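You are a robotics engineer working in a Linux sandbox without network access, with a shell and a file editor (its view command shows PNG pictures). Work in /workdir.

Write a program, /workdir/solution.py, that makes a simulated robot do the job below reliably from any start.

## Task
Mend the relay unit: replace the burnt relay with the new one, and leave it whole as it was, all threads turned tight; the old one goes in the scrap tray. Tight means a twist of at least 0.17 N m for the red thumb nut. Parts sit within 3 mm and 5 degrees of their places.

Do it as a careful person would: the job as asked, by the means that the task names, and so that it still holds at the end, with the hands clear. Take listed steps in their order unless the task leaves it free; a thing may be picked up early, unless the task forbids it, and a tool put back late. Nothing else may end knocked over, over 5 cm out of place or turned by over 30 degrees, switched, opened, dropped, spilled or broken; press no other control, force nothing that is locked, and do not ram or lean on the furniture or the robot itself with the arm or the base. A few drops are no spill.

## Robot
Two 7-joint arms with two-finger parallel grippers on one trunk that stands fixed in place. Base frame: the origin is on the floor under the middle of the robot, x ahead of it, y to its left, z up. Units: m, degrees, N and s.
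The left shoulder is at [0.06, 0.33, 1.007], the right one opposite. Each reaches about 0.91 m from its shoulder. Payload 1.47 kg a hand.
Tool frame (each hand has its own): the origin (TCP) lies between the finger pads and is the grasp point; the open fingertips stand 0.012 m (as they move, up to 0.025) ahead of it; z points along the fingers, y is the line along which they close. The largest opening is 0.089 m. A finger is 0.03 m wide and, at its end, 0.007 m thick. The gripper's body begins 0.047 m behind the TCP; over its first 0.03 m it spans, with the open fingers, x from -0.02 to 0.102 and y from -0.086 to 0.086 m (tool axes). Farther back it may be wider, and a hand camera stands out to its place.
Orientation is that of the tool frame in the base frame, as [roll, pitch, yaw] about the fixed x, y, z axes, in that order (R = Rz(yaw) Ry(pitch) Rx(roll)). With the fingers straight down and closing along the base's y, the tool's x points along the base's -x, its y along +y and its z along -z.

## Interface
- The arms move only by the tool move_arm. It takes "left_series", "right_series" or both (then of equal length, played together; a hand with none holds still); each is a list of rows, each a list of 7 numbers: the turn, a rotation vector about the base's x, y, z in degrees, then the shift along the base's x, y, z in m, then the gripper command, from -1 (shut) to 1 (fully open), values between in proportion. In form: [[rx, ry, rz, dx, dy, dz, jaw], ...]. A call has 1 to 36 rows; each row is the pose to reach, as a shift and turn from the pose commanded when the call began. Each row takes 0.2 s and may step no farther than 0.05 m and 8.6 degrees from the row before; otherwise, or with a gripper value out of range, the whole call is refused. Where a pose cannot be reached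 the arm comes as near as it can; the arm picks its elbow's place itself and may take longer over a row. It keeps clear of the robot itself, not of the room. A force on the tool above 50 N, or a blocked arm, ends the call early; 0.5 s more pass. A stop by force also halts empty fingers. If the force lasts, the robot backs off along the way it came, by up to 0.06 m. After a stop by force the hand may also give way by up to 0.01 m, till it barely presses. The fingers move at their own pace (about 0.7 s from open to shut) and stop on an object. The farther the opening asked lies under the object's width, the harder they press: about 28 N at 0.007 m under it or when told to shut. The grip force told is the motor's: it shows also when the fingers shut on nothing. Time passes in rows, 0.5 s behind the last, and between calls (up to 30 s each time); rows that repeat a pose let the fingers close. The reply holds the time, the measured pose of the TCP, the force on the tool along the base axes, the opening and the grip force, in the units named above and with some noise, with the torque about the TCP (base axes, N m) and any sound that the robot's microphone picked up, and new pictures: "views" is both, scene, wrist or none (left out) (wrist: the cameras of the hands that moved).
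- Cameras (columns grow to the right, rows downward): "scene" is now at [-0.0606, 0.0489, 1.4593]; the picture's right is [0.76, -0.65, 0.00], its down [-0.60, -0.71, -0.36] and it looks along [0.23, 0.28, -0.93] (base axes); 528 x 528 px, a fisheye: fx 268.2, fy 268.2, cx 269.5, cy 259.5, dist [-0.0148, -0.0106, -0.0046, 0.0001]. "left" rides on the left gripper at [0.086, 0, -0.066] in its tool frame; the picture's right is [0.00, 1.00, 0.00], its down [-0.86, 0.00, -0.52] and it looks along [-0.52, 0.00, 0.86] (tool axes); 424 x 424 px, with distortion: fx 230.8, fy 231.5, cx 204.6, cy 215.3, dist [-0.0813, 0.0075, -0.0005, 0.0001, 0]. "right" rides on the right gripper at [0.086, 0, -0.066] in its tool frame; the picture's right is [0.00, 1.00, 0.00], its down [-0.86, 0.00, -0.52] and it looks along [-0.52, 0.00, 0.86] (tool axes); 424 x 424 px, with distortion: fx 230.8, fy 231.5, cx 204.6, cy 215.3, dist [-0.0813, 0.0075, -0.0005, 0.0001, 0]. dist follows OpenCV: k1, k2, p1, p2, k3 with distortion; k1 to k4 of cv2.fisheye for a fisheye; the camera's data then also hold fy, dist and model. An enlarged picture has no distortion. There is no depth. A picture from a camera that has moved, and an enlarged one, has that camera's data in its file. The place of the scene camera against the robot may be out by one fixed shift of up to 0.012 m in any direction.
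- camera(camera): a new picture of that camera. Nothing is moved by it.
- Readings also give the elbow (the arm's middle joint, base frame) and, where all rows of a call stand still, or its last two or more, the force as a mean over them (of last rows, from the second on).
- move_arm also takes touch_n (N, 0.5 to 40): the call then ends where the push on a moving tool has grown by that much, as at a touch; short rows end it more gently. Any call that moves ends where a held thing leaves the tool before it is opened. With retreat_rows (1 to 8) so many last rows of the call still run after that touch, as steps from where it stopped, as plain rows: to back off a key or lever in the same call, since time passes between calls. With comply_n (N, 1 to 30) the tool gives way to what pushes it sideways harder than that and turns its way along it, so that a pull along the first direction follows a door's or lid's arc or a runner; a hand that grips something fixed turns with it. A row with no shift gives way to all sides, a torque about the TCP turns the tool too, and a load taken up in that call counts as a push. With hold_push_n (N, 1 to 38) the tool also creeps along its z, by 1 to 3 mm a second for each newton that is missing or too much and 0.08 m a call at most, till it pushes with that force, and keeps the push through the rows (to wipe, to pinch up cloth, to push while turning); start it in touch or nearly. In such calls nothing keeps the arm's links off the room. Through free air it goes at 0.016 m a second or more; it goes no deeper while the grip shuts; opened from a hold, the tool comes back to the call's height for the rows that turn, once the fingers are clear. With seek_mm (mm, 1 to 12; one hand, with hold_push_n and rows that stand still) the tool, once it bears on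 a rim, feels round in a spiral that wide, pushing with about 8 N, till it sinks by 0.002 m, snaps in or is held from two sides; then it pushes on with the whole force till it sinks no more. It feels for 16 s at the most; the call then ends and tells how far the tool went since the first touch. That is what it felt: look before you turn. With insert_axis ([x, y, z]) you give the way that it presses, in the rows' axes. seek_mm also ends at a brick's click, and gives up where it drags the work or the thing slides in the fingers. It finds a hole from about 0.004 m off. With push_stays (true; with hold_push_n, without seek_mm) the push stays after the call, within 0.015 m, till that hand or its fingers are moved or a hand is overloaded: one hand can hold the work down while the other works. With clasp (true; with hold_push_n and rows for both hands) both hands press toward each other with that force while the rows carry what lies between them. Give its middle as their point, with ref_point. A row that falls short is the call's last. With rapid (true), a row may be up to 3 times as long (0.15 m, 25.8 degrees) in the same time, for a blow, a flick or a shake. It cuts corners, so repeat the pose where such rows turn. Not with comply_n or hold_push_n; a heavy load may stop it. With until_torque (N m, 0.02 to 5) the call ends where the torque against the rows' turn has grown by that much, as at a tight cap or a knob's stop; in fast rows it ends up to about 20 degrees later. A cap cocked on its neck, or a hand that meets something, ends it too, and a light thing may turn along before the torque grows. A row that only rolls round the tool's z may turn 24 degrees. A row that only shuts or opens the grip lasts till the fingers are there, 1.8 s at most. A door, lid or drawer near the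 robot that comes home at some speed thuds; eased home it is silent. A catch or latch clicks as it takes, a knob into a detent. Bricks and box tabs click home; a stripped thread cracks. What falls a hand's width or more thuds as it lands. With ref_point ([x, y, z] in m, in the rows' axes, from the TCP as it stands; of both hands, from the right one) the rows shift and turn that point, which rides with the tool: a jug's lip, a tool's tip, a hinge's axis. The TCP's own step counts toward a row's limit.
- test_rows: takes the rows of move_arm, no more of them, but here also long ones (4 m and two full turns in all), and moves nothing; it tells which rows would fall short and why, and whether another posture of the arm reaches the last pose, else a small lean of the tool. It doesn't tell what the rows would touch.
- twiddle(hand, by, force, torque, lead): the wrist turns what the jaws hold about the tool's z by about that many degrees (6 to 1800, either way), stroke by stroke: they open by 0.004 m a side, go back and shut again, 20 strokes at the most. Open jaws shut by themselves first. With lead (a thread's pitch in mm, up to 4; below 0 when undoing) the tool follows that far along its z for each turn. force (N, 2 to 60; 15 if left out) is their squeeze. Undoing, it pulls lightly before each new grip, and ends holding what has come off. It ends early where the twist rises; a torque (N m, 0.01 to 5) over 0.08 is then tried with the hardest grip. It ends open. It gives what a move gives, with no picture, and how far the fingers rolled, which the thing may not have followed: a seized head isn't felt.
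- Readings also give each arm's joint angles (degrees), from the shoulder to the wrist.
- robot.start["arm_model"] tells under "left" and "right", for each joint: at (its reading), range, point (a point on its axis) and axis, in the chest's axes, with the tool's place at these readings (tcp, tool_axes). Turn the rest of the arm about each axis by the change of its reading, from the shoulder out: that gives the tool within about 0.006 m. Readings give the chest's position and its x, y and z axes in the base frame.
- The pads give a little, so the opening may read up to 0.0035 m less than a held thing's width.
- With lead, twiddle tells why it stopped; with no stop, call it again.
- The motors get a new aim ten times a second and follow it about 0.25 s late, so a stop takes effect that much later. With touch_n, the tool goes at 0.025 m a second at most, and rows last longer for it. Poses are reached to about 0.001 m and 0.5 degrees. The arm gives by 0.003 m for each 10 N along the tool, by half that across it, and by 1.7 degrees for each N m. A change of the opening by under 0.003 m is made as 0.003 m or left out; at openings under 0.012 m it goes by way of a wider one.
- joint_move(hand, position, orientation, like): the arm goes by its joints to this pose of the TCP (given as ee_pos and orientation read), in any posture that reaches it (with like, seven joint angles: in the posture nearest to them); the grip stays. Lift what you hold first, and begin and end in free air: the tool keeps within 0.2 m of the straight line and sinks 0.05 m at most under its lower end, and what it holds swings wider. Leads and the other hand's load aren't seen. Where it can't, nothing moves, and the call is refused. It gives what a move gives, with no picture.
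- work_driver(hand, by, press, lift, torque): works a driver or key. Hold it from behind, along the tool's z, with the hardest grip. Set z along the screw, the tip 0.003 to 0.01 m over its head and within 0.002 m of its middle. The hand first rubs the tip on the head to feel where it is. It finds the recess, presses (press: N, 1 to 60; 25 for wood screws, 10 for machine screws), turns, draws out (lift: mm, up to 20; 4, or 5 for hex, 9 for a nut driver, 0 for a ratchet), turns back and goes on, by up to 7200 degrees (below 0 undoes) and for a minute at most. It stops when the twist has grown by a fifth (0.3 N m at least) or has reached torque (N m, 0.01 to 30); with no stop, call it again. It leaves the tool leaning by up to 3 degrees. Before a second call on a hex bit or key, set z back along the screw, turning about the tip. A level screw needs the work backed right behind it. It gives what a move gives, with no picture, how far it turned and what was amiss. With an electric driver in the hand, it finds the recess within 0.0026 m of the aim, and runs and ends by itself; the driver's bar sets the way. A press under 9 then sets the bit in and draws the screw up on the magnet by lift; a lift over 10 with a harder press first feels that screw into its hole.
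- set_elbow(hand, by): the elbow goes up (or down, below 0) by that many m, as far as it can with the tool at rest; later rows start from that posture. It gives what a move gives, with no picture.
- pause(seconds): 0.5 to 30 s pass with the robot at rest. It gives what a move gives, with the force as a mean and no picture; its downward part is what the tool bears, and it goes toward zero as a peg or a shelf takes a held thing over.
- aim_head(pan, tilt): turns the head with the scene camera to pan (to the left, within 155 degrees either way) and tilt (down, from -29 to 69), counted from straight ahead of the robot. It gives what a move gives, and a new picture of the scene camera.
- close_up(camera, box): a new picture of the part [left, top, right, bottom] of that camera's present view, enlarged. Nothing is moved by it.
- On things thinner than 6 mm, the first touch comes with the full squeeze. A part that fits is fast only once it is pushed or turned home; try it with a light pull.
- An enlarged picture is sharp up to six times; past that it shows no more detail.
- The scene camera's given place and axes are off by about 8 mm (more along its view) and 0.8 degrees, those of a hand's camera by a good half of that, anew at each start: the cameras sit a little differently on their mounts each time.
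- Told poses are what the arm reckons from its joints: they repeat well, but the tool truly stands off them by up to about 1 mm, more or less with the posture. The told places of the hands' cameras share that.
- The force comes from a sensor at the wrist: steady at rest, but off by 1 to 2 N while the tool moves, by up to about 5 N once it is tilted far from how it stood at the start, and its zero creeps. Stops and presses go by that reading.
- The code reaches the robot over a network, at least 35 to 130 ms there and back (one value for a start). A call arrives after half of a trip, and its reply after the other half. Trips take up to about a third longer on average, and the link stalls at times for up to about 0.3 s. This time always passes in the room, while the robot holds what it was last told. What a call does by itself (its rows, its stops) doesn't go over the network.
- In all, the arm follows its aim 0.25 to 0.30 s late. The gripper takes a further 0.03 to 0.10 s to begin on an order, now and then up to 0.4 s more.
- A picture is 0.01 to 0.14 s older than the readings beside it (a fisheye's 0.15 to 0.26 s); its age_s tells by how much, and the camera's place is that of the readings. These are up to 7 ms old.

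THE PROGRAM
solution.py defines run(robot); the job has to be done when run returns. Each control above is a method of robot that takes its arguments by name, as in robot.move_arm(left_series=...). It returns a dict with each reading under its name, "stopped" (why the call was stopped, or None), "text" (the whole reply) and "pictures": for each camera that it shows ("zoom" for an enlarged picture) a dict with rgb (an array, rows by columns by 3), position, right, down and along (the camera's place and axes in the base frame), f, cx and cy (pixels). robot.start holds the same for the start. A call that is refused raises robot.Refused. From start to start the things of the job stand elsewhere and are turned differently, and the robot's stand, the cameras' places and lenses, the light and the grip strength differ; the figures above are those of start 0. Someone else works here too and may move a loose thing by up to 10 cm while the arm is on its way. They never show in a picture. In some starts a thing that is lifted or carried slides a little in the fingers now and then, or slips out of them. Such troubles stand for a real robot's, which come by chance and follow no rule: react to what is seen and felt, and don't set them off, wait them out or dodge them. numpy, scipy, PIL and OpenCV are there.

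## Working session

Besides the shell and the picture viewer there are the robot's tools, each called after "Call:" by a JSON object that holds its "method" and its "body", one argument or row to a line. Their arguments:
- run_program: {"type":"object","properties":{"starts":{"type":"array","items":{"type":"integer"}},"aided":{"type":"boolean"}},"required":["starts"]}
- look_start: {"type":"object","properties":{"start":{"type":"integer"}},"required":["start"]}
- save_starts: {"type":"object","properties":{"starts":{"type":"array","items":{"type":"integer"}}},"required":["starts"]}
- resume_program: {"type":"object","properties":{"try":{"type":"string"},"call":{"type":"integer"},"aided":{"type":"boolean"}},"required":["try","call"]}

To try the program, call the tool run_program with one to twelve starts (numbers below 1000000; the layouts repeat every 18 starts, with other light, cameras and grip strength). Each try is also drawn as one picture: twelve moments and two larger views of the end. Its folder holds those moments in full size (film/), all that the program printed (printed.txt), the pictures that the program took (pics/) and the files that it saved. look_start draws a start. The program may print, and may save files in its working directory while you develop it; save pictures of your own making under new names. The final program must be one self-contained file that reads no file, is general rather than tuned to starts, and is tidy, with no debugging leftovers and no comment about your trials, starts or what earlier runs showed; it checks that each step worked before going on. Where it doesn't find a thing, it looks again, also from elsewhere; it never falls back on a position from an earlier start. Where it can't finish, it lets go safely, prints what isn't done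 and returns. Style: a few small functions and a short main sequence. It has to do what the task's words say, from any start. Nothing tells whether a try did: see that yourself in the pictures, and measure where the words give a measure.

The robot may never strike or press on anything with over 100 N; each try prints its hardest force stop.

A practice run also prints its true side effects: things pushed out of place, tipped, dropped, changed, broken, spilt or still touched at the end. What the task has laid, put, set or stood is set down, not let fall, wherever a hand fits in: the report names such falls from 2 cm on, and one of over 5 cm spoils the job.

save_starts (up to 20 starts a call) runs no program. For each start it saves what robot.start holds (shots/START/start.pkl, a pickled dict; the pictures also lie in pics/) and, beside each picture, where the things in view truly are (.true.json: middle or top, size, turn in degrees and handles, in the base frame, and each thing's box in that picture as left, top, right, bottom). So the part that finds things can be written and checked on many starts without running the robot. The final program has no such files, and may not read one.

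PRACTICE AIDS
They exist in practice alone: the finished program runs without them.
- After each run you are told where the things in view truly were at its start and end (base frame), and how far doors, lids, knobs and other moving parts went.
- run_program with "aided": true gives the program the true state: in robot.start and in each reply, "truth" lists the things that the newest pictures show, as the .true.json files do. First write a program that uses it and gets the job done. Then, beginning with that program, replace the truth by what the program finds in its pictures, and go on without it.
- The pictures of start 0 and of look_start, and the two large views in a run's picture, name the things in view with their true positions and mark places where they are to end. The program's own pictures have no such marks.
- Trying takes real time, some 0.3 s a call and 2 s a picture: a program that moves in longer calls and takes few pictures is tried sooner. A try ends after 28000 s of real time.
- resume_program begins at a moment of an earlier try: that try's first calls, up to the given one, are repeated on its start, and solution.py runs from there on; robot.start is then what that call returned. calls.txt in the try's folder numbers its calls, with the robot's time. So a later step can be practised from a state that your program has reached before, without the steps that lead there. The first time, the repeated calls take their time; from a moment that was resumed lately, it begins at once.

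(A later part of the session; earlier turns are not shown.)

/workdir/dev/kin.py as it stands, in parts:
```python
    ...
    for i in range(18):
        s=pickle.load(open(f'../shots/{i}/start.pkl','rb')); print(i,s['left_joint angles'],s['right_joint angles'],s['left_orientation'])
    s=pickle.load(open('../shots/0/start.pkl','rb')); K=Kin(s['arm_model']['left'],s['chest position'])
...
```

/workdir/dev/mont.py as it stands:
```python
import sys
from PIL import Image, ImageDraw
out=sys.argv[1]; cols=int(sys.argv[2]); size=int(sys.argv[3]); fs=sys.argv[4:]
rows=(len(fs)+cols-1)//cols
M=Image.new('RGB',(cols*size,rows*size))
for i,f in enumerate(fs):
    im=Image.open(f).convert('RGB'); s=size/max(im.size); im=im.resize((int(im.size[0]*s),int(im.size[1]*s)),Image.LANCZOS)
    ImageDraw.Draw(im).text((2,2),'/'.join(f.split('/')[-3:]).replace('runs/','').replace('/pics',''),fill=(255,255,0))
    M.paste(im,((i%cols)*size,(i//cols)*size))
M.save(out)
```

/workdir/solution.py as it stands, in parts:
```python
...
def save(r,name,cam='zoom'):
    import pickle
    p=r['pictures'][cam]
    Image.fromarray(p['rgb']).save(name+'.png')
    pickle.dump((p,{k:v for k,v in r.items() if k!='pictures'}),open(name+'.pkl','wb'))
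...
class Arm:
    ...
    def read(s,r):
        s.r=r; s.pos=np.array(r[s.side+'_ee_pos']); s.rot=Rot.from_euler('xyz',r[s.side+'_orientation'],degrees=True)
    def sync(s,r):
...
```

```bash
cd /workdir; cat > dev/pr.sh <<'EOF'
sed 's/stopped in row \([0-9]*\) (left hand): the force on the tool changed[^|]*/TOUCH\1 /g; s/left joints allow[^|]*//; s/joint angles/q/; s/stopped None//; s/contact_force/F/; s/wrist_torque/T/; s/orientation/o/; s/ee_pos/p/; s/finger_gap/gap/; s/grasp_force/g/' $1/printed.txt | cut -c1-${2:-330}
EOF
sh dev/pr.sh runs/004_start0 170; d=runs/004_start0;  python3 dev/mont.py dev/m.png 4 424 $d/cov?.png $d/old?.png $d/sock*.png
```

```text
-- cover grip t 422.1  | p: [0.6005, 0.1502, 0.8083] | o: [180.0, -0.1, 90.0] | F: [-0.4, 0.0, 2.1] | mean force: [-0.29, 0.03, 0.92] | T: [0.02, -0.05, 0.0] | gap: 0.052
-- lift t 424.2  | p: [0.6006, 0.1503, 0.8748] | o: [-179.9, -0.1, 90.0] | F: [0.5, 0.3, -1.1] | T: [-0.05, 0.07, 0.0] | gap: 0.0521 | g: 28.2 | q: [-106.6, -55.1, 103.2,
-- set t 429.4 stopped TOUCH9 | p: [0.521, 0.0901, 0.7883] | o: [-179.9, -0.1, 90.0] | F: [0.2, -0.1, -0.1] | T: [0.09, -0.02, -0.01] | gap: 0.0521 | g: 27.8 | q: [-91.1,
     truth clear relay cover [0.521, 0.091, 0.764] -90.0 0
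-- relay grip t 435.8  | p: [0.6004, 0.1503, 0.8047] | o: [-180.0, -0.1, 90.1] | F: [2.7, 0.0, -0.3] | mean force: [1.71, -0.13, -0.36] | T: [0.02, -0.04, -0.01] | gap: 0
-- pull t 437.4  | p: [0.6003, 0.1502, 0.8047] | o: [179.9, -0.1, 90.1] | F: [5.5, 0.0, -5.6] | T: [0.0, -0.15, -0.01] | gap: 0.0281 | g: 28.3 | q: [-108.1, -59.5, 109.3,
-- pull t 438.7  | p: [0.6002, 0.1502, 0.8048] | o: [179.8, -0.2, 90.1] | F: [8.3, -0.3, -11.1] | T: [0.03, -0.22, -0.01] | gap: 0.0281 | g: 27.9 | q: [-108.0, -59.4, 109
-- pull t 440.1  | p: [0.5999, 0.1504, 0.8075] | o: [179.8, -0.2, 90.1] | F: [8.8, -0.3, -12.9] | T: [0.02, -0.25, -0.01] | gap: 0.0281 | g: 27.5 | q: [-107.8, -59.3, 109
-- pull t 441.5  | p: [0.5994, 0.1502, 0.8168] | o: [-179.9, -0.1, 90.1] | F: [0.2, 0.1, -0.8] | T: [-0.01, 0.02, -0.01] | gap: 0.0281 | g: 27.9 | q: [-107.9, -58.6, 108.
-- pull t 442.9  | p: [0.5995, 0.1502, 0.8197] | o: [-179.9, -0.1, 90.1] | F: [0.3, 0.0, -0.8] | T: [0.01, 0.05, 0.0] | gap: 0.0281 | g: 27.4 | q: [-107.8, -58.4, 108.0, 
-- pull t 444.3  | p: [0.5992, 0.15, 0.8226] | o: [-179.9, -0.1, 90.1] | F: [0.1, 0.0, -1.0] | T: [0.01, 0.0, -0.01] | gap: 0.0281 | g: 28.1 | q: [-107.6, -58.2, 107.7, 9
-- pull t 445.6  | p: [0.5991, 0.1501, 0.8258] | o: [-179.9, -0.1, 90.1] | F: [-0.2, -0.2, -0.4] | T: [0.03, -0.03, -0.01] | gap: 0.0281 | g: 27.7 | q: [-107.5, -57.9, 10
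-- pull t 447.0  | p: [0.5994, 0.1494, 0.8289] | o: [-179.9, -0.1, 90.1] | F: [0.2, 0.1, -0.8] | T: [-0.01, 0.03, 0.0] | gap: 0.0281 | g: 27.7 | q: [-107.5, -57.8, 107.2,
     truth burnt relay [0.599, 0.149, 0.806] -90.0 0
-- set t 453.4 stopped TOUCH10 | p: [0.5018, 0.3342, 0.7853] | o: [-179.8, -0.1, 90.1] | F: [0.4, 0.3, -0.5] | T: [-0.01, 0.05, 0.0] | gap: 0.0281 | g: 27.8 | q: [-106.7,
     truth burnt relay [0.502, 0.334, 0.762] -90.0 0
-- x t 462.7  | p: [0.6007, 0.1497, 0.8708] | o: [180.0, 24.9, 0.0] | F: [0.2, -0.1, 0.0] | T: [0.02, 0.02, -0.01] | gap: 0.0888 | g: 0.0 | q: [-138.5, -58.1, 128.1, 59.8
-- end t 467.2  | p: [0.4471, 0.1618, 0.8698] | o: [179.9, 0.1, 89.9] | F: [-0.1, 0.0, -0.1] | T: [0.01, 0.0, 0.0] | gap: 0.0888 | g: 0.0 | q: [-69.9, -47.7, 84.5, 131.4,
```

View /workdir/dev/m.png

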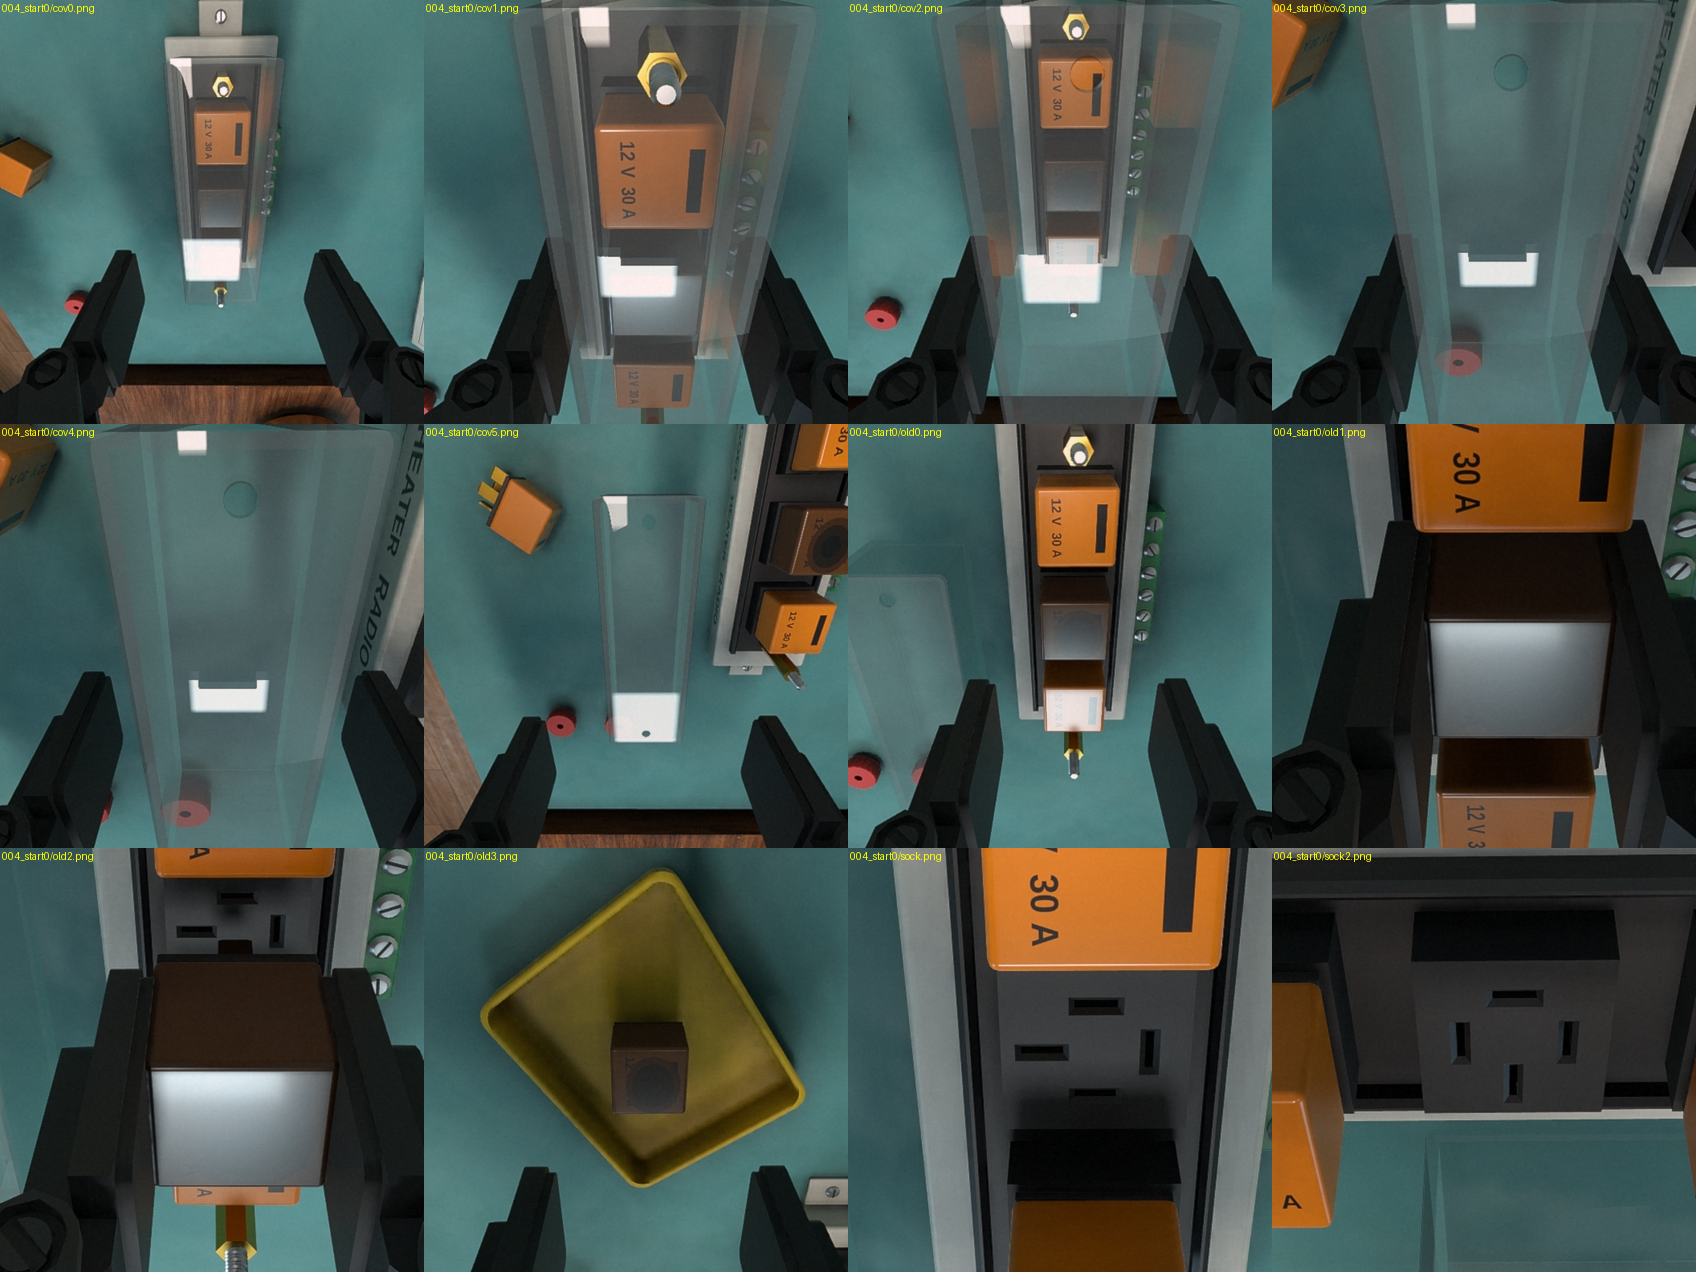

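```bash
cd /workdir; cat > dev/lib2.py <<'EOF'
import numpy as np, cv2, pickle
from scipy.spatial.transform import Rotation as Rot
from PIL import Image
DOWN=Rot.from_euler('xyz',[180,0,180],degrees=True)
def turn(yaw,tilt=0,roll=0): return Rot.from_euler('ZYX',[yaw,tilt,roll],degrees=True)*DOWN
def J(g): return max(-1,min(1,g/0.0889*2-1))
SKIP=('chest','head','t: ')
def dirv(a): return np.array([np.cos(np.radians(a)),np.sin(np.radians(a)),0])
UP=np.array([0,0,1.])
class Hand:
    def __init__(s,robot,side):
        s.robot=robot; s.side=side; s.sign=1 if side=='left' else -1; s.sh=np.array([0.06,0.33*s.sign,1.007]); s.read(robot.start); s.gap=0.089; s.n=0
    def az(s,p): return np.degrees(np.arctan2(p[1]-s.sh[1],p[0]-s.sh[0]))
    def read(s,r):
        s.r=r; s.pos=np.array(r[s.side+'_ee_pos']); s.rot=Rot.from_euler('xyz',r[s.side+'_orientation'],degrees=True)
        s.ang=(s.rot*DOWN.inv()).as_euler('ZYX',degrees=True)
        near=s.az(s.pos)+s.sign*(r[s.side+'_joint angles'][6]+180)
        s.ang[0]+=360*round((near-s.ang[0])/360)
        s.F=np.array(r[s.side+'_contact_force']); s.T=np.array(r[s.side+'_wrist_torque']); s.width=r[s.side+'_finger_gap']
        return r
    def show(s,tag):
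        r=s.r; other='right' if s.side=='left' else 'left'
        print('--',tag,'t',r['t'],np.round(s.ang,1),'|',' | '.join(l.replace(s.side+'_','') for l in r['text'].split('\n') if not l.startswith(other) and not l.startswith(SKIP) and 'orientation' not in l and 'joints allow' not in l))
    def rows(s,rows,**kw):
        return s.read(s.robot.move_arm(**{s.side+'_series':[[float(x) for x in w] for w in rows]},**kw))
    def go(s,p=None,yaw=None,tilt=0,roll=0,gap=None,step=0.04,**kw):
        p=s.pos if p is None else np.array(p,float); a=np.array([s.ang[0] if yaw is None else yaw,tilt,roll]); s.gap=s.gap if gap is None else gap
        while True:
            d=p-s.pos; da=a-s.ang
            n=int(max(1,np.ceil(np.linalg.norm(d)/step),np.ceil(np.abs(da).sum()/8)))
            rows=[[*(turn(*(s.ang+da*k/n))*s.rot.inv()).as_rotvec(degrees=True),*(d*k/n),J(s.gap)] for k in range(1,n+1)]
            m=20 if abs(da[0])>160 else 36
            r=s.rows(rows[:m],**kw)
            if n<=m or r['stopped']: return r
    def settle(s,p,yaw,tilt=0):
        for _ in range(3):
            s.go(p,yaw,tilt)
            if np.linalg.norm(s.pos-p)<0.0003: break
    def jaws(s,gap):
        s.gap=gap; return s.rows([[0]*6+[J(gap)]])
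    def zoom(s,name,P,size):
        Rm=s.rot.as_matrix(); c=s.pos+Rm@[0.086,0,-0.066]
        v=Rm.T@(np.array(P)-c); x=v[1]; y=v@[-0.856,0,-0.517]; z=v@[-0.517,0,0.856]
        half=int(np.clip(231*size/z,36,211))
        u=np.clip(205+231*x/z,half,424-half); w=np.clip(215+231*y/z,half,424-half)
        r=s.robot.close_up(camera=s.side,box=[int(u-half),int(w-half),int(u+half),int(w+half)])
        return s.keep(name,r,'zoom')
    def keep(s,name,r,cam):
        s.n+=1; name=f'{s.n:03d}_{name}'
        p=r['pictures'][cam]; Image.fromarray(p['rgb']).save(name+'.png')
        pickle.dump(dict(pic=p,pos=s.pos,rot=s.rot.as_matrix(),truth=r.get('truth'),width=s.width),open(name+'.pkl','wb'))
        return r
def tr(r,*names):
    out=[t for t in r.get('truth',[]) if any(n==t['name'] for n in names)]
    for t in out: print('     truth',t['name'],t.get('centre'),t.get('yaw'),t.get('tilt'))
    return out
EOF
cat > dev/exp3.py <<'EOF'
def stroke(L,lo,hi,pull=0.0,rate=22,back=0.0,**kw):
    """open, roll to lo, shut, roll to hi"""
    y0=L.ang[0]; op=J(0.033)
    rows=[[0,0,0,0,0,back,J(L.gap)]] if back else []
    rows+=[[0,0,0,0,0,back,op]]
    n=int(np.ceil(abs(lo-y0)/23))
    rows+=[[0,0,(lo-y0)*k/n,0,0,back,op] for k in range(1,n+1)]
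    rows+=[[0,0,lo-y0,0,0,back,op],[0,0,lo-y0,0,0,back,-1]]
    n=int(np.ceil(abs(hi-lo)/rate))
    rows+=[[0,0,lo-y0+(hi-lo)*k/n,0,0,back,-1] for k in range(1,n+1)]
    if pull: rows+=[[0,0,hi-y0,0,0,back+pull,-1]]*2
    L.gap=0
    return L.rows(rows,**kw)
def run(robot):
    L=Hand(robot,'left'); R=Hand(robot,'right')
    T=robot.start['truth']
    U=np.array([t for t in T if t['name']=='clear relay cover'][0]['centre'])*[1,1,0]
    tray=np.array([t for t in T if t['name']=='switcher scrap'][0]['top'])
    new=[t for t in T if t['name']=='relay' and t['tilt']>45][0]
    R.go([0.35,-0.35,1.08])
    L.read(robot.joint_move(hand='left',position=[0.42,0.28,1.06],orientation=[180,0,-90],like=[8,-15,0,120,0,75,-82])); L.show('home')
    r=robot.aim_head(pan=12,tilt=50); L.keep('scene',r,'scene')
    r=robot.close_up(camera='scene',box=[150,150,390,390]); L.keep('scenez',r,'zoom'); tr(r,'relay unit leaflet')
    L.go(U+[-0.04,0,1.06],10); L.keep('survey',robot.camera(camera='left'),'left')
    nuts=[U+[0,0.067,0.821],U+[0,-0.067,0.821]]
    for yaw,z in [(0,0.89),(65,0.89),(130,0.89)]:
        L.go(U+z*UP,yaw); L.show('cal')
        for n in nuts: L.zoom('cal',n,0.03)
    # stand the relay
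    P=np.array(new['centre'])-0.006*dirv(new['yaw']); P[2]=0.74; h=new['yaw']+180
    yaw=(new['yaw']-L.az(P))%360+L.az(P)
    L.go(P+0.89*UP-0.74*UP,yaw,gap=0.05); L.zoom('lying',P+0.014*UP,0.04); L.show('over')
    G=P+0.006*dirv(h)+0.0314*UP
    L.go(G+0.1*UP,yaw,-25); L.show('tilted');L.zoom('lying',P+0.014*UP,0.04)
    L.go(G+0.02*UP,yaw,-25); L.go(G,yaw,-25,touch_n=3); L.show('at'); L.jaws(0); L.show('grip'); L.zoom('held',P+0.014*UP,0.03)
    L.go(G+0.06*UP,yaw,-25)
    S=U+[-0.17,-0.08,0.74]
    L.go(S+0.09*UP,yaw,0); L.go(S+0.09*UP,95,0); L.go(S+0.07*UP,95,65); L.show('turned'); L.zoom('held',L.pos+L.rot.apply([0,0,0.015]),0.03)
    L.go(S+0.038*UP,95,65); L.go(S+0.025*UP,95,65,step=0.001,touch_n=1.5); L.show('set')
    L.jaws(0.05); L.go(S+0.09*UP,95,65); L.go(S+0.13*UP,95,0); r=L.zoom('standing',S+0.03*UP,0.05); tr(r,'relay')
    # nuts
    parks=[U+[-0.09,0.06,0.74],U+[-0.09,0.0,0.74]]
    for n,park in zip(nuts,parks):
        lo=L.az(n)+15; hi=135
        L.go(n+0.06*UP,lo,gap=0.036); L.settle(n+0.0145*UP,lo); L.zoom('nut',n,0.02)
        back=0
        for k in range(25):
            stroke(L,lo,hi,pull=0.002,back=back); back=-0.002+0.0003; L.show(f'undo{k}')
            if L.F[2]>-2.2: break
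        L.zoom('off',n,0.02); L.go(L.pos+0.025*UP); L.zoom('nutheld',L.pos-0.012*UP,0.02)
        L.go(park+0.12*UP,90); L.go(park+0.035*UP); L.go(park+0.02*UP,step=0.001,touch_n=1.5); L.show('set'); L.jaws(0.04); L.go(park+0.14*UP)
    L.go(U+0.88*UP,90,gap=0.07); L.settle(U+0.808*UP,90); L.jaws(0); L.go(U+0.875*UP,90,step=0.015)
    C=U+[-0.17,0.09,0.74]
    C=U+[-0.10,-0.15,0.74]
    L.go(C+0.135*UP,90); L.zoom('coverheld',L.pos+[0,-0.05,0],0.05);L.go(C+0.055*UP,90); L.go(C+0.04*UP,90,step=0.001,touch_n=2); L.show('set'); Cg=L.pos.copy(); L.jaws(0.07); L.go(C+0.14*UP,90); L.zoom('cover',C+0.03*UP,0.1)
    L.go(U+0.88*UP,90,gap=0.045); L.settle(U+0.805*UP,90); L.jaws(0); L.go(U+0.83*UP,90,step=0.003); L.show('pulled'); L.go(U+0.87*UP,90)
    L.go(tray+0.126*UP,L.az(tray)+20); L.go(tray+0.05*UP);L.go(tray+0.03*UP,step=0.001,touch_n=1.5); L.jaws(0.045); L.go(tray+0.126*UP); L.show('scrapped')
    L.go(S+0.13*UP,95,0); r=L.zoom('standing',S+0.03*UP,0.05); tr(r,'relay')
EOF
cat dev/lib2.py dev/exp3.py > solution.py
```

```text
(no output)
```

Call:
{"method": "run_program", "body": {
  "starts": [0],
  "aided": true
}}

```text
start 0: the program ran to its end; ended at 201 s after 106 calls; force stops 6, the hardest at 70 N; side effects: none; picture: runs/005_start0/film.png
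truly, at the start (base frame, m): clear relay cover middle [0.6, 0.15, 0.783], turned -90.0 degrees; relay middle [0.6, 0.192, 0.782], turned -90.0 degrees; relay middle [0.448, 0.162, 0.754], turned 144.0 degrees; relay middle [0.6, 0.108, 0.782], turned -90.0 degrees; red thumb nut middle [0.6, 0.217, 0.814], turned -90.0 degrees; red thumb nut middle [0.6, 0.083, 0.814], turned -90.0 degrees; burnt relay middle [0.6, 0.15, 0.782], turned -90.0 degrees; switcher scrap top [0.502, 0.334, 0.744], turned -55.0 degrees; scrap tray middle [0.502, 0.334, 0.751], turned -55.0 degrees
truly, at the end (base frame, m): clear relay cover middle [0.6, 0.15, 0.784], turned -90.0 degrees; relay middle [0.6, 0.192, 0.782], turned -90.0 degrees; relay middle [0.432, 0.052, 0.758], turned 95.0 degrees; relay middle [0.6, 0.108, 0.782], turned -90.0 degrees; red thumb nut middle [0.6, 0.217, 0.818], turned 99.0 degrees; red thumb nut middle [0.6, 0.083, 0.815], turned 137.0 degrees; burnt relay middle [0.6, 0.15, 0.782], turned -90.0 degrees; switcher scrap top [0.502, 0.334, 0.744], turned -55.0 degrees; scrap tray middle [0.502, 0.334, 0.751], turned -55.0 degrees; relay unit leaflet middle [0.871, 0.153, 0.873], turned -74.0 degrees; wing nut middle [0.702, -0.27, 0.784], turned -90.0 degrees
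02 1.000e-01 1.000e-01] | ee_pos: [0.6005, 0.0833, 0.8361] | contact_force: [2.3, -2.1, -4.7] | wrist_torque: [0.09, -0.03, -0.02] | finger_gap: 0.0243 | grasp_force: 27.6 | joint angles: [44.7, 34.1, -24.5, 95.2, 16.8, 54.2, -30.9] | elbow: [0.22, 0.2022, 1.2228]
-- undo2 t 152.8 [135.2   0.2   0.2] | ee_pos: [0.6, 0.0838, 0.8363] | contact_force: [1.3, -0.6, -4.9] | wrist_torque: [-0.06, -0.05, 0.02] | finger_gap: 0.0243 | grasp_force: 28.0 | joint angles: [45.5, 34.3, -25.6, 95.3, 17.8, 54.4, -31.5] | elbow: [0.2192, 0.2002, 1.2231]
-- undo3 t 158.2 [1.347e+02 1.000e-01 2.000e-01] | ee_pos: [0.6004, 0.0832, 0.8374] | contact_force: [0.9, -1.1, -2.0] | wrist_torque: [0.06, -0.04, -0.02] | finger_gap: 0.0243 | grasp_force: 28.3 | joint angles: [44.7, 34.1, -24.6, 95.2, 16.9, 54.4, -31.3] | elbow: [0.22, 0.202, 1.2233]
-- set t 165.9 [90.1  0.1  0. ] | ee_pos: [0.5101, 0.15, 0.764] | contact_force: [0.5, 0.0, 0.3] | wrist_torque: [0.01, 0.06, -0.01] | finger_gap: 0.0 | grasp_force: 22.4 | joint angles: [40.6, 23.5, -18.5, 125.0, 13.5, 33.3, -77.7] | elbow: [0.194, 0.2372, 1.2562] | stopped in row 13 (left hand): the force on the tool changed by as much as was asked; the commanded pose now lies on the row's line, as far along as the tool got
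-- set t 178.5 [91.9 -1.8 -1.5] | ee_pos: [0.5997, 0.1487, 0.8107] | contact_force: [5.5, -0.2, -4.0] | wrist_torque: [-0.06, 0.15, -0.07] | finger_gap: 0.0529 | grasp_force: 28.0 | joint angles: [36.5, 30.7, -19.4, 104.4, 10.5, 46.1, -75.7] | elbow: [0.2249, 0.23, 1.2341] | stops so far: 3, the hardest at 63 N | stopped in row 3 (left hand): the force on the tool changed by as much as was asked; the commanded pose now lies on the row's line, as far along as the tool got
-- pulled t 187.3 [90.1  0.2 -0.4] | ee_pos: [0.6012, 0.1503, 0.8309] | contact_force: [3.0, 0.7, 7.4] | wrist_torque: [0.11, -0.03, -0.05] | finger_gap: 0.0 | grasp_force: 22.1 | joint angles: [32.4, 28.6, -16.0, 103.0, 10.2, 49.4, -78.2] | elbow: [0.224, 0.243, 1.24] | stops so far: 6, the hardest at 70 N
-- scrapped t 198.6 [20.5 -0.2 -0.1] | ee_pos: [0.5008, 0.3346, 0.8705] | contact_force: [-0.2, -0.1, -0.5] | wrist_torque: [0.01, -0.03, -0.01] | finger_gap: 0.0448 | grasp_force: 0.1 | joint angles: [13.8, 2.1, -14.5, 131.7, 0.8, 46.0, -160.7] | elbow: [0.1231, 0.3281, 1.298] | stops so far: 6, the hardest at 70 N
     truth relay [0.6, 0.192, 0.782] -90.0 0
     truth relay [0.432, 0.052, 0.758] 95.0 0
     truth relay [0.6, 0.108, 0.782] -90.0 0
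```

```bash
cd /workdir; sh dev/pr.sh runs/005_start0 230 | head -70; d=runs/005_start0;  python3 dev/mont.py dev/m.png 5 340 $d/0[01]*.png
```

```text
-- home t 7.6 [90.1  0.1 -0.2] | p: [0.4202, 0.2805, 1.06] | F: [0.2, 0.2, -0.2] | T: [-0.02, 0.04, 0.01] | gap: 0.0888 | g: 0.1 | q: [6.9, -22.7, 0.7, 124.0, 0.4, 78.5, -82.4] | elbow: [-0.0041, 0.337, 1.298]
-- cal t 14.4 [-0.  -0.3 -0.3] | p: [0.5995, 0.1497, 0.8901] | F: [0.1, 0.0, -0.3] | T: [-0.02, 0.01, 0.0] | gap: 0.0888 | g: 0.1 | q: [16.0, 22.7, 2.8, 100.2, -1.1, 56.8, -160.8] | elbow: [0.2149, 0.2831, 1.2569]
-- cal t 17.1 [65.1  0.  -0.1] | p: [0.6001, 0.1498, 0.8902] | F: [0.1, -0.2, 0.0] | T: [0.03, 0.0, 0.0] | gap: 0.0888 | g: 0.1 | q: [23.1, 23.1, -5.5, 99.7, 2.6, 57.3, -98.1] | elbow: [0.212, 0.271, 1.256]
-- cal t 19.8 [130.1   0.3   0.3] | p: [0.5999, 0.1506, 0.8897] | F: [0.1, 0.4, -0.2] | T: [-0.04, 0.01, 0.0] | gap: 0.0888 | g: 0.1 | q: [32.4, 23.8, -16.4, 99.7, 8.2, 57.6, -37.0] | elbow: [0.207, 0.255, 1.2551]
-- over t 22.3 [144.   -0.2   0.2] | p: [0.4531, 0.1584, 0.8905] | F: [0.0, -0.1, -0.3] | T: [0.02, 0.0, 0.0] | gap: 0.05 | g: 0.0 | q: [39.5, -1.8, -16.0, 132.3, -0.5, 49.7, -12.1] | elbow: [0.101, 0.315, 1.301]
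-- tilted t 23.9 [144.1 -24.8  -0.3] | p: [0.4578, 0.1545, 0.8717] | F: [-0.2, -0.3, -0.2] | T: [0.07, -0.01, -0.02] | gap: 0.05 | g: 0.1 | q: [39.2, 19.5, -14.6, 107.3, -0.3, 78.1, -11.5] | elbow: [0.181, 0.248, 1.2661]
-- at t 27.4 [ 1.439e+02 -2.510e+01  1.000e-01] | p: [0.4567, 0.1551, 0.7717] | F: [0.2, -0.2, -0.4] | T: [0.06, 0.05, -0.01] | gap: 0.05 | g: 0.0 | q: [39.7, 29.7, -15.1, 111.0, 3.0, 65.0, -13.2] | elbow: [0.2141, 0.2199, 1.2361]
-- grip t 28.5 [ 1.439e+02 -2.510e+01  1.000e-01] | p: [0.4572, 0.1544, 0.7718] | F: [0.0, 0.0, -0.6] | mean force: [0.1, 0.03, -0.31] | T: [0.02, 0.03, 0.0] | gap: 0.0281 | g: 28.0 | q: [39.7, 29.7, -15.0, 110.9, 3.0, 65.0, -13.1
-- turned t 35.6 [94.1 65.3 -0.9] | p: [0.4305, 0.0696, 0.8109] | F: [0.1, 0.4, -0.5] | T: [-0.05, -0.02, -0.03] | gap: 0.0281 | g: 28.0 | q: [17.5, 17.4, -5.6, 142.0, 97.4, 62.4, -157.5] | elbow: [0.193, 0.2929, 1.271]
-- set t 39.5 [95.5 64.9  0.6] | p: [0.4301, 0.07, 0.7688] | F: [0.2, 0.2, -0.3] | T: [-0.1, -0.03, -0.03] | gap: 0.0281 | g: 28.3 | q: [16.9, 25.6, -5.1, 139.1, 99.9, 63.5, -162.5] | elbow: [0.2281, 0.2841, 1.249] | TOUCH11 
     truth relay [0.6, 0.192, 0.782] -90.0 0
     truth relay [0.432, 0.052, 0.758] 95.0 0
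     truth relay [0.6, 0.108, 0.782] -90.0 0
-- undo0 t 53.1 [1.353e+02 1.000e-01 1.000e-01] | p: [0.6005, 0.2171, 0.8356] | F: [5.5, -0.5, -5.0] | T: [-0.09, 0.01, 0.01] | gap: 0.0248 | g: 27.9 | q: [30.8, 25.9, -21.1, 107.1, 12.2, 49.1, -41.1] | elbow: [0.218, 0.2578, 1.24
-- undo1 t 58.1 [ 1.349e+02 -1.000e-01  3.000e-01] | p: [0.6004, 0.2173, 0.8366] | F: [4.3, 0.2, -2.6] | T: [-0.04, 0.01, -0.02] | gap: 0.024 | g: 27.7 | q: [29.7, 25.8, -20.0, 106.8, 11.5, 49.6, -41.1] | elbow: [0.218, 0.2598, 1.
-- undo2 t 63.2 [134.8  -0.2   0. ] | p: [0.6004, 0.2172, 0.8368] | F: [4.0, -0.2, -4.9] | T: [-0.09, 0.02, 0.0] | gap: 0.0248 | g: 28.0 | q: [31.0, 25.9, -21.3, 106.9, 11.8, 49.5, -41.3] | elbow: [0.217, 0.2581, 1.2488]
-- undo3 t 68.2 [ 1.353e+02 -1.000e-01  1.000e-01] | p: [0.6006, 0.2171, 0.8371] | F: [4.1, -0.3, -3.0] | T: [-0.05, 0.04, -0.02] | gap: 0.0248 | g: 28.7 | q: [29.5, 25.7, -19.8, 106.9, 11.2, 49.5, -40.5] | elbow: [0.2179, 0.2609,
-- undo4 t 73.0 [ 1.349e+02 -2.000e-01  1.000e-01] | p: [0.6007, 0.2166, 0.8373] | F: [4.3, -0.7, -4.6] | T: [-0.05, -0.02, -0.03] | gap: 0.024 | g: 27.4 | q: [30.1, 25.8, -20.3, 106.8, 11.4, 49.6, -40.9] | elbow: [0.218, 0.2598, 
-- undo5 t 77.9 [ 1.347e+02  1.000e-01 -0.000e+00] | p: [0.6003, 0.2174, 0.8376] | F: [1.2, -0.9, -4.2] | T: [-0.03, -0.08, -0.02] | gap: 0.0248 | g: 28.5 | q: [31.5, 25.8, -21.9, 107.2, 12.4, 49.3, -42.0] | elbow: [0.2159, 0.2572
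-- undo6 t 82.8 [135.4   0.   -0. ] | p: [0.6008, 0.2169, 0.8381] | F: [4.3, -0.3, -3.4] | T: [-0.02, 0.04, -0.02] | gap: 0.0248 | g: 27.9 | q: [31.1, 25.8, -21.5, 106.9, 12.1, 49.6, -41.0] | elbow: [0.2169, 0.2578, 1.2503]
-- undo7 t 87.6 [ 1.35e+02 -1.00e-01  3.00e-01] | p: [0.6006, 0.2173, 0.8379] | F: [4.8, -0.4, -4.8] | T: [-0.1, 0.08, 0.0] | gap: 0.024 | g: 28.1 | q: [30.0, 25.7, -20.4, 106.7, 11.6, 49.9, -41.1] | elbow: [0.218, 0.2601, 1.2501]
-- undo8 t 92.5 [134.7  -0.2  -0. ] | p: [0.6003, 0.2174, 0.8384] | F: [2.0, 0.0, -5.2] | T: [0.01, 0.03, 0.01] | gap: 0.0248 | g: 27.9 | q: [31.1, 25.8, -21.5, 106.8, 11.9, 49.9, -41.5] | elbow: [0.217, 0.2582, 1.2501]
-- undo9 t 97.5 [ 1.348e+02 -2.000e-01 -1.000e-01] | p: [0.6002, 0.2174, 0.8388] | F: [1.5, -0.3, -4.6] | T: [-0.04, -0.03, 0.01] | gap: 0.0248 | g: 28.0 | q: [29.8, 25.5, -20.0, 106.9, 10.9, 49.7, -40.6] | elbow: [0.2169, 0.2609,
-- undo10 t 102.4 [ 1.352e+02 -1.000e-01  1.000e-01] | p: [0.6004, 0.2172, 0.8394] | F: [1.0, 0.1, -2.6] | T: [-0.01, 0.0, 0.01] | gap: 0.024 | g: 27.8 | q: [30.9, 25.7, -21.3, 106.7, 11.9, 49.9, -41.0] | elbow: [0.2169, 0.258, 1.
-- undo11 t 107.8 [ 1.347e+02 -1.000e-01 -1.000e-01] | p: [0.6001, 0.2174, 0.8394] | F: [1.9, -0.7, -4.8] | T: [0.03, 0.01, 0.01] | gap: 0.0248 | g: 27.6 | q: [30.0, 25.3, -20.2, 107.1, 11.0, 49.5, -40.8] | elbow: [0.216, 0.2608, 
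-- undo12 t 112.6 [ 1.355e+02 -3.000e-01  1.000e-01] | p: [0.6004, 0.2172, 0.8396] | F: [3.7, -0.2, -3.9] | T: [0.02, 0.04, -0.02] | gap: 0.0248 | g: 27.6 | q: [31.1, 25.7, -21.6, 106.6, 11.9, 50.1, -40.7] | elbow: [0.2171, 0.2579
-- undo13 t 117.6 [ 1.348e+02 -2.000e-01  1.000e-01] | p: [0.6004, 0.2173, 0.8401] | F: [0.7, -0.2, -2.5] | T: [0.0, 0.01, 0.02] | gap: 0.0235 | g: 28.1 | q: [29.7, 25.4, -20.0, 106.8, 11.0, 49.9, -40.8] | elbow: [0.2171, 0.2612, 
-- undo14 t 122.5 [135.3   0.2  -0. ] | p: [0.6004, 0.2171, 0.8408] | F: [4.1, 0.2, -1.7] | T: [-0.05, 0.01, -0.04] | gap: 0.0248 | g: 27.9 | q: [31.1, 25.4, -21.5, 107.1, 12.0, 49.6, -41.0] | elbow: [0.215, 0.259, 1.2511]
-- set t 130.3 [90.   0.1  0.2] | p: [0.51, 0.2094, 0.7642] | F: [0.4, 0.0, -0.1] | T: [0.0, 0.04, -0.01] | gap: 0.0 | g: 22.5 | q: [27.8, 20.2, -12.4, 129.3, 8.4, 31.3, -81.1] | elbow: [0.197, 0.27, 1.264] | TOUCH13 
-- undo0 t 142.0 [ 1.349e+02  2.000e-01 -1.000e-01] | p: [0.6003, 0.0831, 0.8359] | F: [1.5, -0.6, -5.0] | T: [0.07, -0.11, 0.0] | gap: 0.0243 | g: 27.5 | q: [45.6, 34.2, -25.5, 95.5, 17.4, 54.0, -31.4] | elbow: [0.2189, 0.2002, 1
-- undo1 t 147.3 [1.351e+02 1.000e-01 1.000e-01] | p: [0.6005, 0.0833, 0.8361] | F: [2.3, -2.1, -4.7] | T: [0.09, -0.03, -0.02] | gap: 0.0243 | g: 27.6 | q: [44.7, 34.1, -24.5, 95.2, 16.8, 54.2, -30.9] | elbow: [0.22, 0.2022, 1.22
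-- undo2 t 152.8 [135.2   0.2   0.2] | p: [0.6, 0.0838, 0.8363] | F: [1.3, -0.6, -4.9] | T: [-0.06, -0.05, 0.02] | gap: 0.0243 | g: 28.0 | q: [45.5, 34.3, -25.6, 95.3, 17.8, 54.4, -31.5] | elbow: [0.2192, 0.2002, 1.2231]
-- undo3 t 158.2 [1.347e+02 1.000e-01 2.000e-01] | p: [0.6004, 0.0832, 0.8374] | F: [0.9, -1.1, -2.0] | T: [0.06, -0.04, -0.02] | gap: 0.0243 | g: 28.3 | q: [44.7, 34.1, -24.6, 95.2, 16.9, 54.4, -31.3] | elbow: [0.22, 0.202, 1.223
-- set t 165.9 [90.1  0.1  0. ] | p: [0.5101, 0.15, 0.764] | F: [0.5, 0.0, 0.3] | T: [0.01, 0.06, -0.01] | gap: 0.0 | g: 22.4 | q: [40.6, 23.5, -18.5, 125.0, 13.5, 33.3, -77.7] | elbow: [0.194, 0.2372, 1.2562] | TOUCH13 
-- set t 178.5 [91.9 -1.8 -1.5] | p: [0.5997, 0.1487, 0.8107] | F: [5.5, -0.2, -4.0] | T: [-0.06, 0.15, -0.07] | gap: 0.0529 | g: 28.0 | q: [36.5, 30.7, -19.4, 104.4, 10.5, 46.1, -75.7] | elbow: [0.2249, 0.23, 1.2341] | stops so f
-- pulled t 187.3 [90.1  0.2 -0.4] | p: [0.6012, 0.1503, 0.8309] | F: [3.0, 0.7, 7.4] | T: [0.11, -0.03, -0.05] | gap: 0.0 | g: 22.1 | q: [32.4, 28.6, -16.0, 103.0, 10.2, 49.4, -78.2] | elbow: [0.224, 0.243, 1.24] | stops so far: 
-- scrapped t 198.6 [20.5 -0.2 -0.1] | p: [0.5008, 0.3346, 0.8705] | F: [-0.2, -0.1, -0.5] | T: [0.01, -0.03, -0.01] | gap: 0.0448 | g: 0.1 | q: [13.8, 2.1, -14.5, 131.7, 0.8, 46.0, -160.7] | elbow: [0.1231, 0.3281, 1.298] | stops
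     truth relay [0.6, 0.192, 0.782] -90.0 0
     truth relay [0.432, 0.052, 0.758] 95.0 0
     truth relay [0.6, 0.108, 0.782] -90.0 0
```

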